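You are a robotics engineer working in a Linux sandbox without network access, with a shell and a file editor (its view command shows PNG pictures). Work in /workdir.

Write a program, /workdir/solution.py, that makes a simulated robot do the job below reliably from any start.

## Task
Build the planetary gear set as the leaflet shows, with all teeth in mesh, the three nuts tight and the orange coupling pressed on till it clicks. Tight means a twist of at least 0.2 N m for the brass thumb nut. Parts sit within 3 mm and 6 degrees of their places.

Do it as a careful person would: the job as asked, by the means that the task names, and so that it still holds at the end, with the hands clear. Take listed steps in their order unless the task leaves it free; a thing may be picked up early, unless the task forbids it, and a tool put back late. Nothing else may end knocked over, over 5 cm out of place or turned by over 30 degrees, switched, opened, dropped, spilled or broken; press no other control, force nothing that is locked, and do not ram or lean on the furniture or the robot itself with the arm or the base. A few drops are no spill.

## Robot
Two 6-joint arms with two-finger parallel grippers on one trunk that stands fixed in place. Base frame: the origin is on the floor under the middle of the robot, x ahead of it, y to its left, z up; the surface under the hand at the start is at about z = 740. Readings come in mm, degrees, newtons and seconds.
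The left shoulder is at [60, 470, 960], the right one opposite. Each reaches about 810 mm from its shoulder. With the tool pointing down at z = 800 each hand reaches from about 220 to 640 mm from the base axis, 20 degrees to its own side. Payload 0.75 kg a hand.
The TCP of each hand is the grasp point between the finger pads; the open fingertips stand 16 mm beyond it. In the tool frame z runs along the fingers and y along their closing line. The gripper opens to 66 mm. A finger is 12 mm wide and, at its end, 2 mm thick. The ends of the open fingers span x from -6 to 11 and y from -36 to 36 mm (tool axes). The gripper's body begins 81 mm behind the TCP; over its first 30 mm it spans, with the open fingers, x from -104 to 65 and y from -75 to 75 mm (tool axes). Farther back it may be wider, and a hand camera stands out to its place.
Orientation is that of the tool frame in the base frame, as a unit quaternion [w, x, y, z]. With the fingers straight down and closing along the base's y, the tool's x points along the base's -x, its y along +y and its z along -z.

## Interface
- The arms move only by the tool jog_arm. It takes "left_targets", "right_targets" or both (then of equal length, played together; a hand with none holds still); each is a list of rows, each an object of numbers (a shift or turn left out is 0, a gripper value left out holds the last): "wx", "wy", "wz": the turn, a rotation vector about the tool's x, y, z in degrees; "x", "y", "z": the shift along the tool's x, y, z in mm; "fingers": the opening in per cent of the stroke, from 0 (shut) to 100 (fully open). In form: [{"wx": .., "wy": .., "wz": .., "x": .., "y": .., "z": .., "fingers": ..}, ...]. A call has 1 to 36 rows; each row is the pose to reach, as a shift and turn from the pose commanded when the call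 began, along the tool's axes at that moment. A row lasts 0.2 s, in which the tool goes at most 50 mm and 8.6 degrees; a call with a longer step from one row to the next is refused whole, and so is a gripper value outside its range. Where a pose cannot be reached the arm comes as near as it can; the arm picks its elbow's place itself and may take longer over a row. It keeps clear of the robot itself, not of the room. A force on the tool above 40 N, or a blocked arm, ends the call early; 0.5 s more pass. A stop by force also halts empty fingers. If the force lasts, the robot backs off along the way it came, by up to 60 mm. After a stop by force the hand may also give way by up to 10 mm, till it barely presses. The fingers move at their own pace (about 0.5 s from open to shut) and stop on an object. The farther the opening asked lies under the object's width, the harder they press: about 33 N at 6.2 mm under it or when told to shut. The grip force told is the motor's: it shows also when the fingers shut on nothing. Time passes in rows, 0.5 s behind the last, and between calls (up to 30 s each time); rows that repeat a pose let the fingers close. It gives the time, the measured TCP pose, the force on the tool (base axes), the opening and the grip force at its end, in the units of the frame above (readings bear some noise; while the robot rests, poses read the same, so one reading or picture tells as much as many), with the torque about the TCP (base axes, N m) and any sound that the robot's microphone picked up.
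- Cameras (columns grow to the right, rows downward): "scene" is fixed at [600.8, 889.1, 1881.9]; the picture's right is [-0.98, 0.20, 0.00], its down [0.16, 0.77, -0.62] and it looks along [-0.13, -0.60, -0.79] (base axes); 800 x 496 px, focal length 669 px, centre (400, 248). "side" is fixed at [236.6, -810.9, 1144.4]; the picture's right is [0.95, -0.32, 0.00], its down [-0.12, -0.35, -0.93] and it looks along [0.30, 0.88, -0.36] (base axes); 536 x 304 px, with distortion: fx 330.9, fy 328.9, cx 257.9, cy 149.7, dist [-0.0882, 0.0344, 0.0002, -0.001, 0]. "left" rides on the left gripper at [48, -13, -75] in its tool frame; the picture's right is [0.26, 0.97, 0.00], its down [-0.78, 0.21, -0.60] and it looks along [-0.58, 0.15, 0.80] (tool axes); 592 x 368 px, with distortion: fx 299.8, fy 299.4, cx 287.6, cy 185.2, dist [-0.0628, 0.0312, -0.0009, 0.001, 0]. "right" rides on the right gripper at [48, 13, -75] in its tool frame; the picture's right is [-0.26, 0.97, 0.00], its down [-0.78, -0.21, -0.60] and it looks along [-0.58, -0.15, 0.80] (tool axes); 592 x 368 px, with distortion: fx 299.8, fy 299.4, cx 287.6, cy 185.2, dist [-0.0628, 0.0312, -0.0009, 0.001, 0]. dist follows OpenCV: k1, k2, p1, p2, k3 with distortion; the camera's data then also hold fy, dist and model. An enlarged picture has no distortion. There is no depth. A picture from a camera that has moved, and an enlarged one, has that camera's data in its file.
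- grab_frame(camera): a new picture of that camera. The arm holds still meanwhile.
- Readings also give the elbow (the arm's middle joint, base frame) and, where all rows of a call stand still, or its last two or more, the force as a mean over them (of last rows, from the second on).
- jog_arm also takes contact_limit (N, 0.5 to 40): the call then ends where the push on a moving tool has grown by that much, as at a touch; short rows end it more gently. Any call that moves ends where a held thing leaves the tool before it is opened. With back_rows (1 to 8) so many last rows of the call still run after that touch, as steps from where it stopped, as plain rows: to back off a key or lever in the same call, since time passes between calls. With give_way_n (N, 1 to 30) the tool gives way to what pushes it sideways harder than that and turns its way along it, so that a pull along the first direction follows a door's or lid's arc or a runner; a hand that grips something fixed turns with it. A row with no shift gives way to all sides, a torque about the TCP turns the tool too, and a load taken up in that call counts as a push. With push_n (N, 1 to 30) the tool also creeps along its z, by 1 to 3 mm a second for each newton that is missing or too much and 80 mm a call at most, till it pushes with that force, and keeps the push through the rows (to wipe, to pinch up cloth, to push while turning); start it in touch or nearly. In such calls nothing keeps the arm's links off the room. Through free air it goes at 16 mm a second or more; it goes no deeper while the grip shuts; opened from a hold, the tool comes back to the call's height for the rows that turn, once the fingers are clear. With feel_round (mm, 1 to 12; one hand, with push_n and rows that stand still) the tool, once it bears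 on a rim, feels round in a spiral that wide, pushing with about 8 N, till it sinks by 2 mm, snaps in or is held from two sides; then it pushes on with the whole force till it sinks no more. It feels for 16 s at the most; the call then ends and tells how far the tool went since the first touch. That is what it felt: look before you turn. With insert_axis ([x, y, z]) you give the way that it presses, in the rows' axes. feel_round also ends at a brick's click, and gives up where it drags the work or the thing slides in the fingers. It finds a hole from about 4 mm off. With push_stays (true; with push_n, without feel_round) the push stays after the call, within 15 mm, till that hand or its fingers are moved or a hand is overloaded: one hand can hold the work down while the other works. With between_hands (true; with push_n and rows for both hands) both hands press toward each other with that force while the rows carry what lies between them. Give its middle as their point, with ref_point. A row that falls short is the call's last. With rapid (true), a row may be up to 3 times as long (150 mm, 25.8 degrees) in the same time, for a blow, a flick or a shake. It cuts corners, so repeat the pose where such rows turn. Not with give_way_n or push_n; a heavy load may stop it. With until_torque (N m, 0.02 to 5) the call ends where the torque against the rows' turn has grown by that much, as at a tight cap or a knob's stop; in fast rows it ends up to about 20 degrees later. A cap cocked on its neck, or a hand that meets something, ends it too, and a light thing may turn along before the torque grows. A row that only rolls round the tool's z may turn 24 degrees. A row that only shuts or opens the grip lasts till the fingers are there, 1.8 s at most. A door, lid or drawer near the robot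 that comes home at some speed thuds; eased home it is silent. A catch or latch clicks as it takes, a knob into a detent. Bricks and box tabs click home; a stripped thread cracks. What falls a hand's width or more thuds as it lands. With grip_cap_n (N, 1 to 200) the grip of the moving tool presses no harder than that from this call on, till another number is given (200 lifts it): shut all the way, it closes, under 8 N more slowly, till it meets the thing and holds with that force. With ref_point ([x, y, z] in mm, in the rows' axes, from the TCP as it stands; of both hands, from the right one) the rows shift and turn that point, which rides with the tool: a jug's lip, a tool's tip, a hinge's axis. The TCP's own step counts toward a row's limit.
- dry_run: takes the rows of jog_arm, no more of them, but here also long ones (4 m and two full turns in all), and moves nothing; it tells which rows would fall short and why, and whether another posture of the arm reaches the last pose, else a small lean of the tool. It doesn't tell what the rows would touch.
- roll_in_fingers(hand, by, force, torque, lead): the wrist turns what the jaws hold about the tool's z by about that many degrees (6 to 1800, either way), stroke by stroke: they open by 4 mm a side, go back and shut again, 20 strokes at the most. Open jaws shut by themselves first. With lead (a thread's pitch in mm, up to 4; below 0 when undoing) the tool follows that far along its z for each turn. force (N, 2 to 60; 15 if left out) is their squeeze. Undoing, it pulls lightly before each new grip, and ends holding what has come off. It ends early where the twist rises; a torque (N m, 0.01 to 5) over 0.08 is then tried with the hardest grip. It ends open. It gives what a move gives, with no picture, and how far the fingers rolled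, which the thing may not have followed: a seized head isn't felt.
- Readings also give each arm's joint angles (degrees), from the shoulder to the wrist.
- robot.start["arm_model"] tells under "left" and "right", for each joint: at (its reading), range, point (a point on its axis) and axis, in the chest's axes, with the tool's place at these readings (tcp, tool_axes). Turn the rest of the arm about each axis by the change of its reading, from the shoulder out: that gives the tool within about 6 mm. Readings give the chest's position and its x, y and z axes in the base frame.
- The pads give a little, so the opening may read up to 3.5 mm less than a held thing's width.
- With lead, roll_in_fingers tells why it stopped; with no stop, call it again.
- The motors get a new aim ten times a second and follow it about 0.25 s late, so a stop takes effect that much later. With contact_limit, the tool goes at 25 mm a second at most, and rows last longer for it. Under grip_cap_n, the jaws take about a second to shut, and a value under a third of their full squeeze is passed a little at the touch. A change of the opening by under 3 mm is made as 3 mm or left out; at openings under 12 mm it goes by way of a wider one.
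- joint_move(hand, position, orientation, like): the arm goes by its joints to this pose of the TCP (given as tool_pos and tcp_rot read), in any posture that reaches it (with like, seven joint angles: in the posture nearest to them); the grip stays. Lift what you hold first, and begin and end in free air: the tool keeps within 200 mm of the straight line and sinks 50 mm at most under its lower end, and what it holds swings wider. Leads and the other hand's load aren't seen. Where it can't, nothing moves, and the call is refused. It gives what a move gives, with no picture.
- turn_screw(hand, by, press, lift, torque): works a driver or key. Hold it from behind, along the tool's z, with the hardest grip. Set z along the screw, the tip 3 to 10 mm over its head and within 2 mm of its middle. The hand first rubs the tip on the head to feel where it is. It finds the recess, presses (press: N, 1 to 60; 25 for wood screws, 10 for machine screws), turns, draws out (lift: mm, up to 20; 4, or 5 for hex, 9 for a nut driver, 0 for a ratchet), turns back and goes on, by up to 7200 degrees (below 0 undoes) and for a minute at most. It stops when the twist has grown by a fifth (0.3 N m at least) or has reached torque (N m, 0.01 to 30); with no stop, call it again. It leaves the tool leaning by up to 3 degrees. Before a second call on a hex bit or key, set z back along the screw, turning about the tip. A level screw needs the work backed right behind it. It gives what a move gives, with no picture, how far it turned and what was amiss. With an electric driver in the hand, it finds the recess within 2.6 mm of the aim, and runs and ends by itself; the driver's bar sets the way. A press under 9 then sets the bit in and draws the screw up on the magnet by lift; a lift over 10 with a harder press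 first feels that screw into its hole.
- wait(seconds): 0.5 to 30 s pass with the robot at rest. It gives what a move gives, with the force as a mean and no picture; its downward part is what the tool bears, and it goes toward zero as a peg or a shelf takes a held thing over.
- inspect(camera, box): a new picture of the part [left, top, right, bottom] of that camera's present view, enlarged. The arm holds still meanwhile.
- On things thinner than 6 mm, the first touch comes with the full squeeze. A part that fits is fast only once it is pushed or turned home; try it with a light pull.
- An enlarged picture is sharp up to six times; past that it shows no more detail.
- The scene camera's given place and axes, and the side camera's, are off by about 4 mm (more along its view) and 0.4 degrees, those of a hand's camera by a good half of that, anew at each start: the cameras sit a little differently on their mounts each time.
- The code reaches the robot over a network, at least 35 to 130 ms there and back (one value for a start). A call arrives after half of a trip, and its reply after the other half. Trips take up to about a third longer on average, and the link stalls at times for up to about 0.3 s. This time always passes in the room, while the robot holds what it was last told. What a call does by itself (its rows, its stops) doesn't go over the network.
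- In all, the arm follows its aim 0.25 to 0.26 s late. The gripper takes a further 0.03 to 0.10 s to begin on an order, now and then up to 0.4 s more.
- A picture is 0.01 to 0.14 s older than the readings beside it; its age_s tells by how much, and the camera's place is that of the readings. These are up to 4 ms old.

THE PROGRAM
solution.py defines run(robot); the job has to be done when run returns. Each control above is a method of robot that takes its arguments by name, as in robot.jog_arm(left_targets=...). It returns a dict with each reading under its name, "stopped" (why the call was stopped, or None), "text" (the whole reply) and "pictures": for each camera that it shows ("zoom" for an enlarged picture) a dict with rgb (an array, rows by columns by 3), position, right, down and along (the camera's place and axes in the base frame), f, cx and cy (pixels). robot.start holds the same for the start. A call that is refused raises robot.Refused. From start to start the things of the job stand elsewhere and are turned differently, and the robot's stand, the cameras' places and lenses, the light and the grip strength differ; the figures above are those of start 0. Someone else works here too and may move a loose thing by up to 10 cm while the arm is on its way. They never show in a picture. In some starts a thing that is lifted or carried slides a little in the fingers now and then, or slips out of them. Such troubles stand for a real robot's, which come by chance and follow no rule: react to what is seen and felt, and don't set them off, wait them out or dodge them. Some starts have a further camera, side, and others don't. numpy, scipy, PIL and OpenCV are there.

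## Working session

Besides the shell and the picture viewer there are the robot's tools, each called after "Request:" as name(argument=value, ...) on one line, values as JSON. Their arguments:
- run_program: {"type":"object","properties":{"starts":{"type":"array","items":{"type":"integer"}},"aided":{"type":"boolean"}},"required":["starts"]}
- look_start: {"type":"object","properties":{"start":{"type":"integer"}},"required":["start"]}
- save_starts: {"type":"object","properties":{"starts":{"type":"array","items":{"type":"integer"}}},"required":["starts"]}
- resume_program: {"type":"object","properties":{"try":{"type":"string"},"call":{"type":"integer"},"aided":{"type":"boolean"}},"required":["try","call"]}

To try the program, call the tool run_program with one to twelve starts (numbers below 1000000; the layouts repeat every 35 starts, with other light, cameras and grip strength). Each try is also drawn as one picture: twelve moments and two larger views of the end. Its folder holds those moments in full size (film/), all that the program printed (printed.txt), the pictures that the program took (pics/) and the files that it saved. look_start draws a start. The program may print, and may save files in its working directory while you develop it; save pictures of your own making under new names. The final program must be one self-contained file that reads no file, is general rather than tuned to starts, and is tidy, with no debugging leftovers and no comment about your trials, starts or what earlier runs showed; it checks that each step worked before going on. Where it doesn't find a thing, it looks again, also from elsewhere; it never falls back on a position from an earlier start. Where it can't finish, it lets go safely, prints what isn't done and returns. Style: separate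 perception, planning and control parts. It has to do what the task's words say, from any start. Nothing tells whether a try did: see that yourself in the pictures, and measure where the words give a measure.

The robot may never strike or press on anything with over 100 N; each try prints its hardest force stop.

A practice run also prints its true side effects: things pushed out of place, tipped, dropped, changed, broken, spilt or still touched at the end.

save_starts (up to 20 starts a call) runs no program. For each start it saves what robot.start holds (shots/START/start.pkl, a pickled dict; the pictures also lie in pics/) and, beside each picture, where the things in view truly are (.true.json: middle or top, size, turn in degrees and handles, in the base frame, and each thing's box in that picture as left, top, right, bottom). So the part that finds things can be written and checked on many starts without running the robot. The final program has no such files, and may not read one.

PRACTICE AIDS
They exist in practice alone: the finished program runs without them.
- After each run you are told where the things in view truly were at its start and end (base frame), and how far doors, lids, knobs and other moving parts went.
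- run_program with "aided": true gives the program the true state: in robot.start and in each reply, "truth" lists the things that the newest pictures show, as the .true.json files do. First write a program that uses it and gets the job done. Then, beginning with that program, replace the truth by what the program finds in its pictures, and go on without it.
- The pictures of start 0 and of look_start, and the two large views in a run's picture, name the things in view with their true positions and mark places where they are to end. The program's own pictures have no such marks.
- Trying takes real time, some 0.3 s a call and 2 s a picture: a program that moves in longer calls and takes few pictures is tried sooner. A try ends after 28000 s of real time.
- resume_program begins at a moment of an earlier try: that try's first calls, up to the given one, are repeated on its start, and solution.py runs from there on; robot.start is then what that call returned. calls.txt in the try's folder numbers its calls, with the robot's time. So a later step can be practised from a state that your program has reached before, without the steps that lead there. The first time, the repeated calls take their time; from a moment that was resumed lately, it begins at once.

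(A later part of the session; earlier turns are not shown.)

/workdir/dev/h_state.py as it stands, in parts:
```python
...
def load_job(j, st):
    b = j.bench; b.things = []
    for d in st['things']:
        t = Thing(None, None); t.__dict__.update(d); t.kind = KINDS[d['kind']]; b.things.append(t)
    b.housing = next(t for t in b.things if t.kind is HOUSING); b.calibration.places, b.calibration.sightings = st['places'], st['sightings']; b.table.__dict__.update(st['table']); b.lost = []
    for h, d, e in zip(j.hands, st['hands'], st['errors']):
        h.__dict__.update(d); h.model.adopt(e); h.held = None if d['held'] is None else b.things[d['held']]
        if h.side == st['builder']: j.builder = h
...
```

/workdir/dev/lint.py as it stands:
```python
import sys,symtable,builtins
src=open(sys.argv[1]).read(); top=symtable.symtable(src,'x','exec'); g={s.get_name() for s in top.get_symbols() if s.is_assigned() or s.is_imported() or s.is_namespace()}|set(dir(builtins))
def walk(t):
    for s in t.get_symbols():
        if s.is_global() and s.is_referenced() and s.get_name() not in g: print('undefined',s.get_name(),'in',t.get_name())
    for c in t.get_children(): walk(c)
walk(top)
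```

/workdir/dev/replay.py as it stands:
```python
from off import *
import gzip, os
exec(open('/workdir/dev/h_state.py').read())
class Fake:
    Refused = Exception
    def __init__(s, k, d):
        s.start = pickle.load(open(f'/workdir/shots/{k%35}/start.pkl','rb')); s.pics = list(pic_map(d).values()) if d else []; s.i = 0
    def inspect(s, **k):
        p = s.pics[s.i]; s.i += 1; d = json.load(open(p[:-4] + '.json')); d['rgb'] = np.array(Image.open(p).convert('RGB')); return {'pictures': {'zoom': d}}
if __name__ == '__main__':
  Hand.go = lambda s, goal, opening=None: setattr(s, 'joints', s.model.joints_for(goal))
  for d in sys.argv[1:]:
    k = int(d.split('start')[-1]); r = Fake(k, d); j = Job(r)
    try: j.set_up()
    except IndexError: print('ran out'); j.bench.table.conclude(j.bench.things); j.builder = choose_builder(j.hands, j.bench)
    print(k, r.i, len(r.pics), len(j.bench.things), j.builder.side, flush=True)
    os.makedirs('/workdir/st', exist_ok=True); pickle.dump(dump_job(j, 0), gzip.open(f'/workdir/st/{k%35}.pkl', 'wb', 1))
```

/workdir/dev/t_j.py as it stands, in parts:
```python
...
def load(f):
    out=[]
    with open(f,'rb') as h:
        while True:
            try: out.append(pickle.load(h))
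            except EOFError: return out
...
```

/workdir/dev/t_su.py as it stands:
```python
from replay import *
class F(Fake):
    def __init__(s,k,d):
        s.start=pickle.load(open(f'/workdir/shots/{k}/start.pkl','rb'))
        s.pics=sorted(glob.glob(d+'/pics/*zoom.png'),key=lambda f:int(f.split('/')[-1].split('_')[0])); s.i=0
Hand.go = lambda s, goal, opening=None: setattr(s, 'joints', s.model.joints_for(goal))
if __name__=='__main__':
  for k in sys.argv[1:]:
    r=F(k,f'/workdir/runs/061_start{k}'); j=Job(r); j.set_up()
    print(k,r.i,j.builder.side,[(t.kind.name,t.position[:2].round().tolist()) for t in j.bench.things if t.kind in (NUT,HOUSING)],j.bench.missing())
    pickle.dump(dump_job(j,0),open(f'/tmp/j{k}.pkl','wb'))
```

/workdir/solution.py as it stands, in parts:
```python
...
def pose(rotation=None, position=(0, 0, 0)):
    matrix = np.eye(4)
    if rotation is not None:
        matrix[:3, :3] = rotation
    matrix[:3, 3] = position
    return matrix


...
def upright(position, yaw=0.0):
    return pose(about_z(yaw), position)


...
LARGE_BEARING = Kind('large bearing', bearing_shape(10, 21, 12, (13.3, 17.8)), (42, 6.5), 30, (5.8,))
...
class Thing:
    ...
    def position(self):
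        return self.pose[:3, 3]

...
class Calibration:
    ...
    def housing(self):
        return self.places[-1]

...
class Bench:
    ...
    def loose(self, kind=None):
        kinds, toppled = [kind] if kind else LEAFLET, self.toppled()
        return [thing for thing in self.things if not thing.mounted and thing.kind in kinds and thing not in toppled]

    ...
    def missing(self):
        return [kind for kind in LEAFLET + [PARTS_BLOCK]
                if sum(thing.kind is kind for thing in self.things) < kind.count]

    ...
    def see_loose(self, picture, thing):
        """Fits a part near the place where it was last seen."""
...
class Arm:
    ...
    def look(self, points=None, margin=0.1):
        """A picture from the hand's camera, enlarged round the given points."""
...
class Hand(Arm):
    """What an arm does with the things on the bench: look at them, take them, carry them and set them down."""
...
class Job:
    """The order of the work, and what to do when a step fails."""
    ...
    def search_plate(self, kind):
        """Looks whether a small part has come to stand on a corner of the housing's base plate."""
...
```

View /workdir/runs/065_start172/film.png

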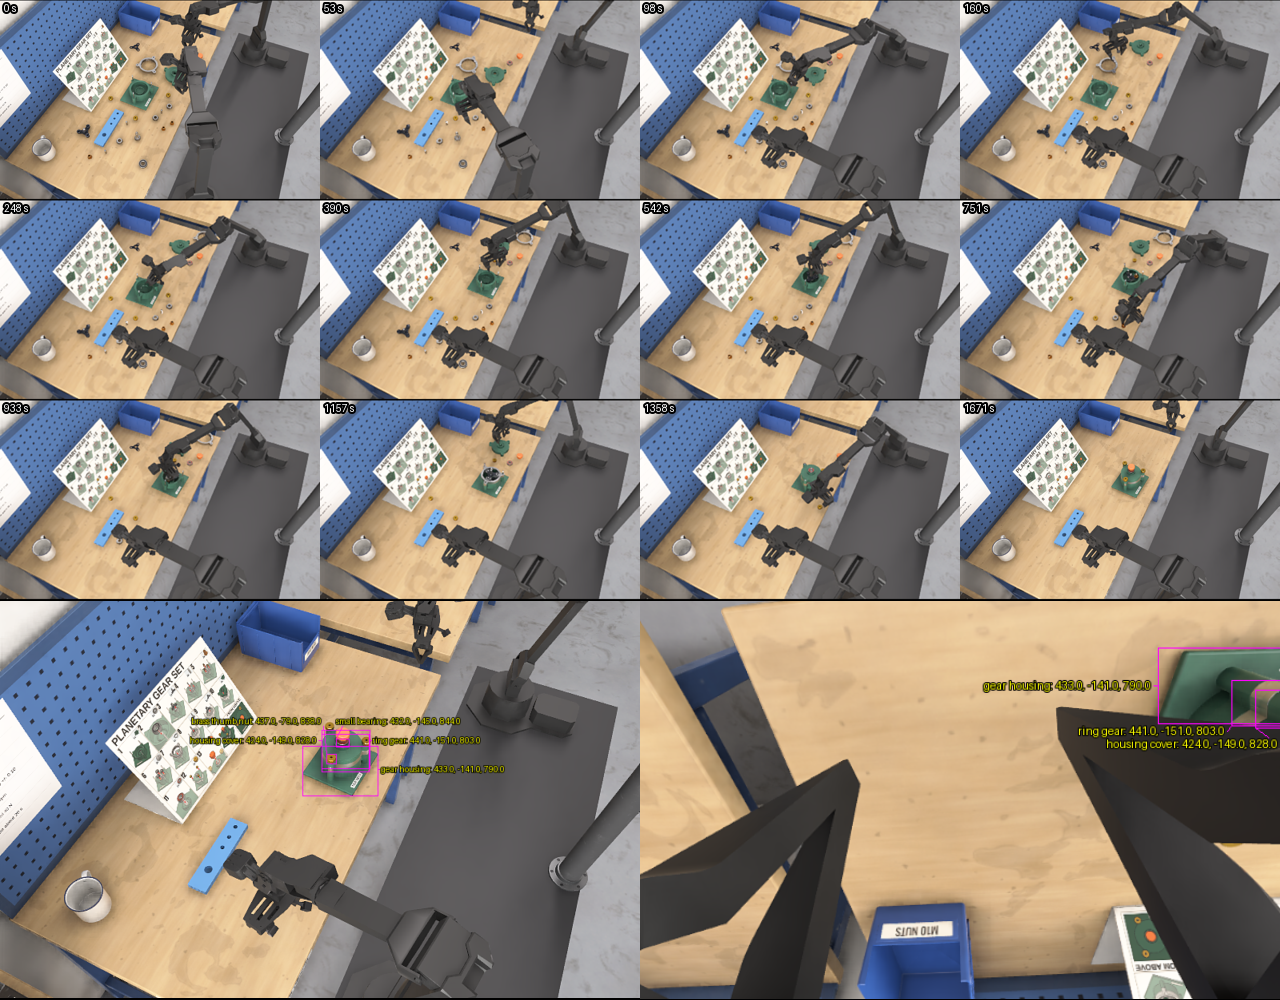

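View /workdir/runs/065_start196/film.png

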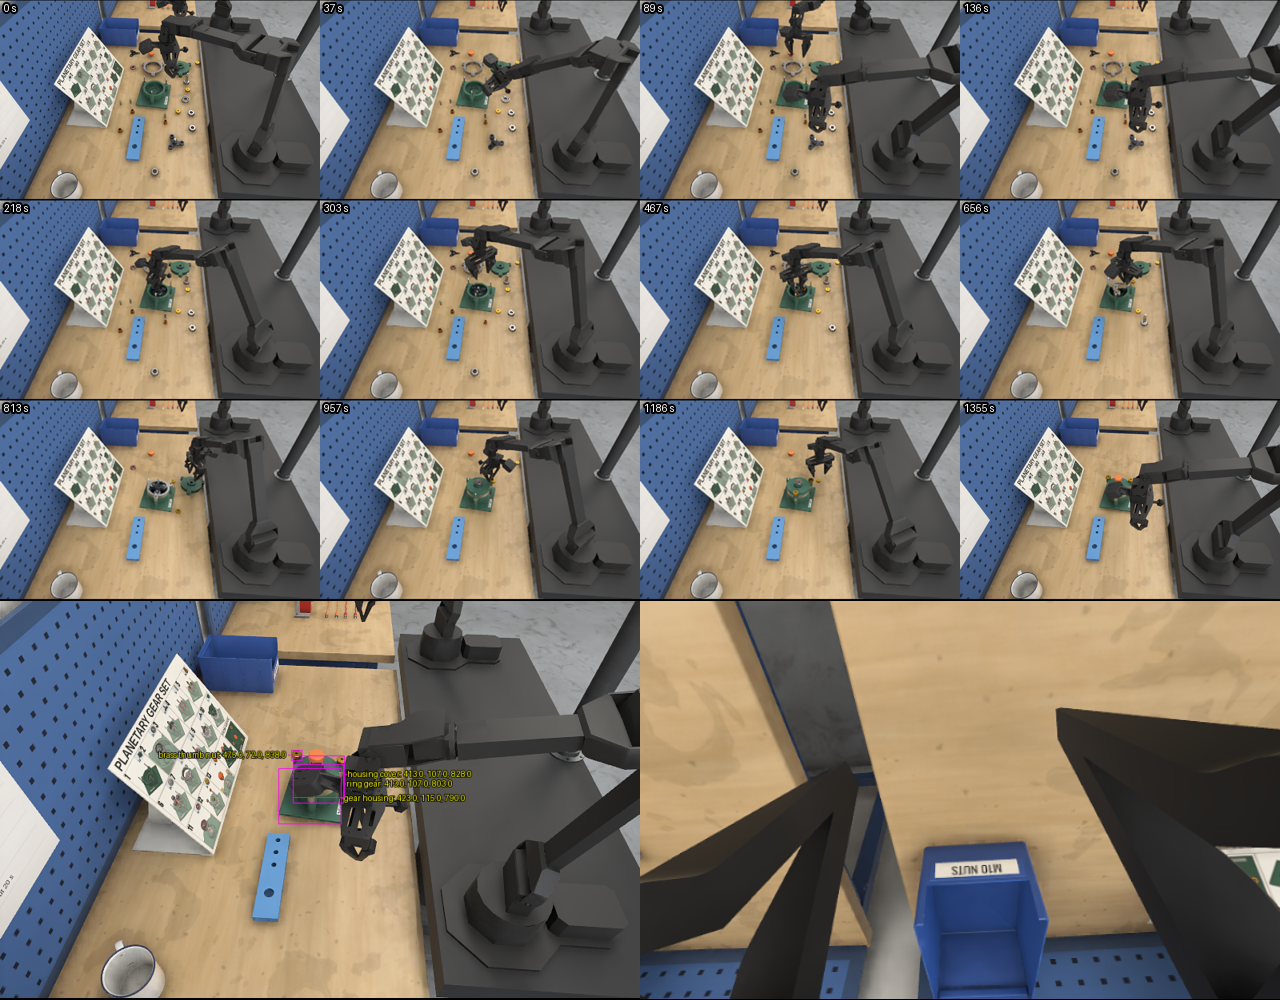

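```bash
cd /workdir/dev; export OMP_NUM_THREADS=1; cat > t_sp.py <<'EOF'
from t_su import *
k=174
r=F(k,f'/workdir/runs/061_start{k}'); j=Job(r); load_job(j,pickle.load(open(f'/tmp/j{k}.pkl','rb'))); b=j.bench
b.things=[t for t in b.things if t.kind is not LARGE_BEARING]; b.housing.pose=upright([398,123,740],-93)
j.builder=[h for h in j.hands if h.side=='left'][0]; Hand.travel=Hand.go
r.i=194; j.search_plate(LARGE_BEARING)
print([(t.kind.name,t.position.round().tolist()) for t in b.loose(LARGE_BEARING)], b.missing())
r.i=205; p=j.builder.look(); f=b.see_loose(p,b.loose(LARGE_BEARING)[0]); print(round(f.score,2),f.pose[:3,3].round())
EOF
timeout 120 python t_sp.py; cd ..; cmp solution.py /tmp/solution_065.py && echo unchanged; python dev/lint.py solution.py; grep -n "open(\|pickle\|truth\|import " solution.py
```

```text
[('large bearing', [369.0, 194.0, 752.0])] []
0.76 [369. 194. 752.]
unchanged
6:import collections
7:import copy
8:import functools
9:import itertools
10:import math
11:import re
13:import cv2
14:import numpy as np
15:from scipy.spatial import ConvexHull, cKDTree
16:from scipy.spatial.transform import Rotation
```

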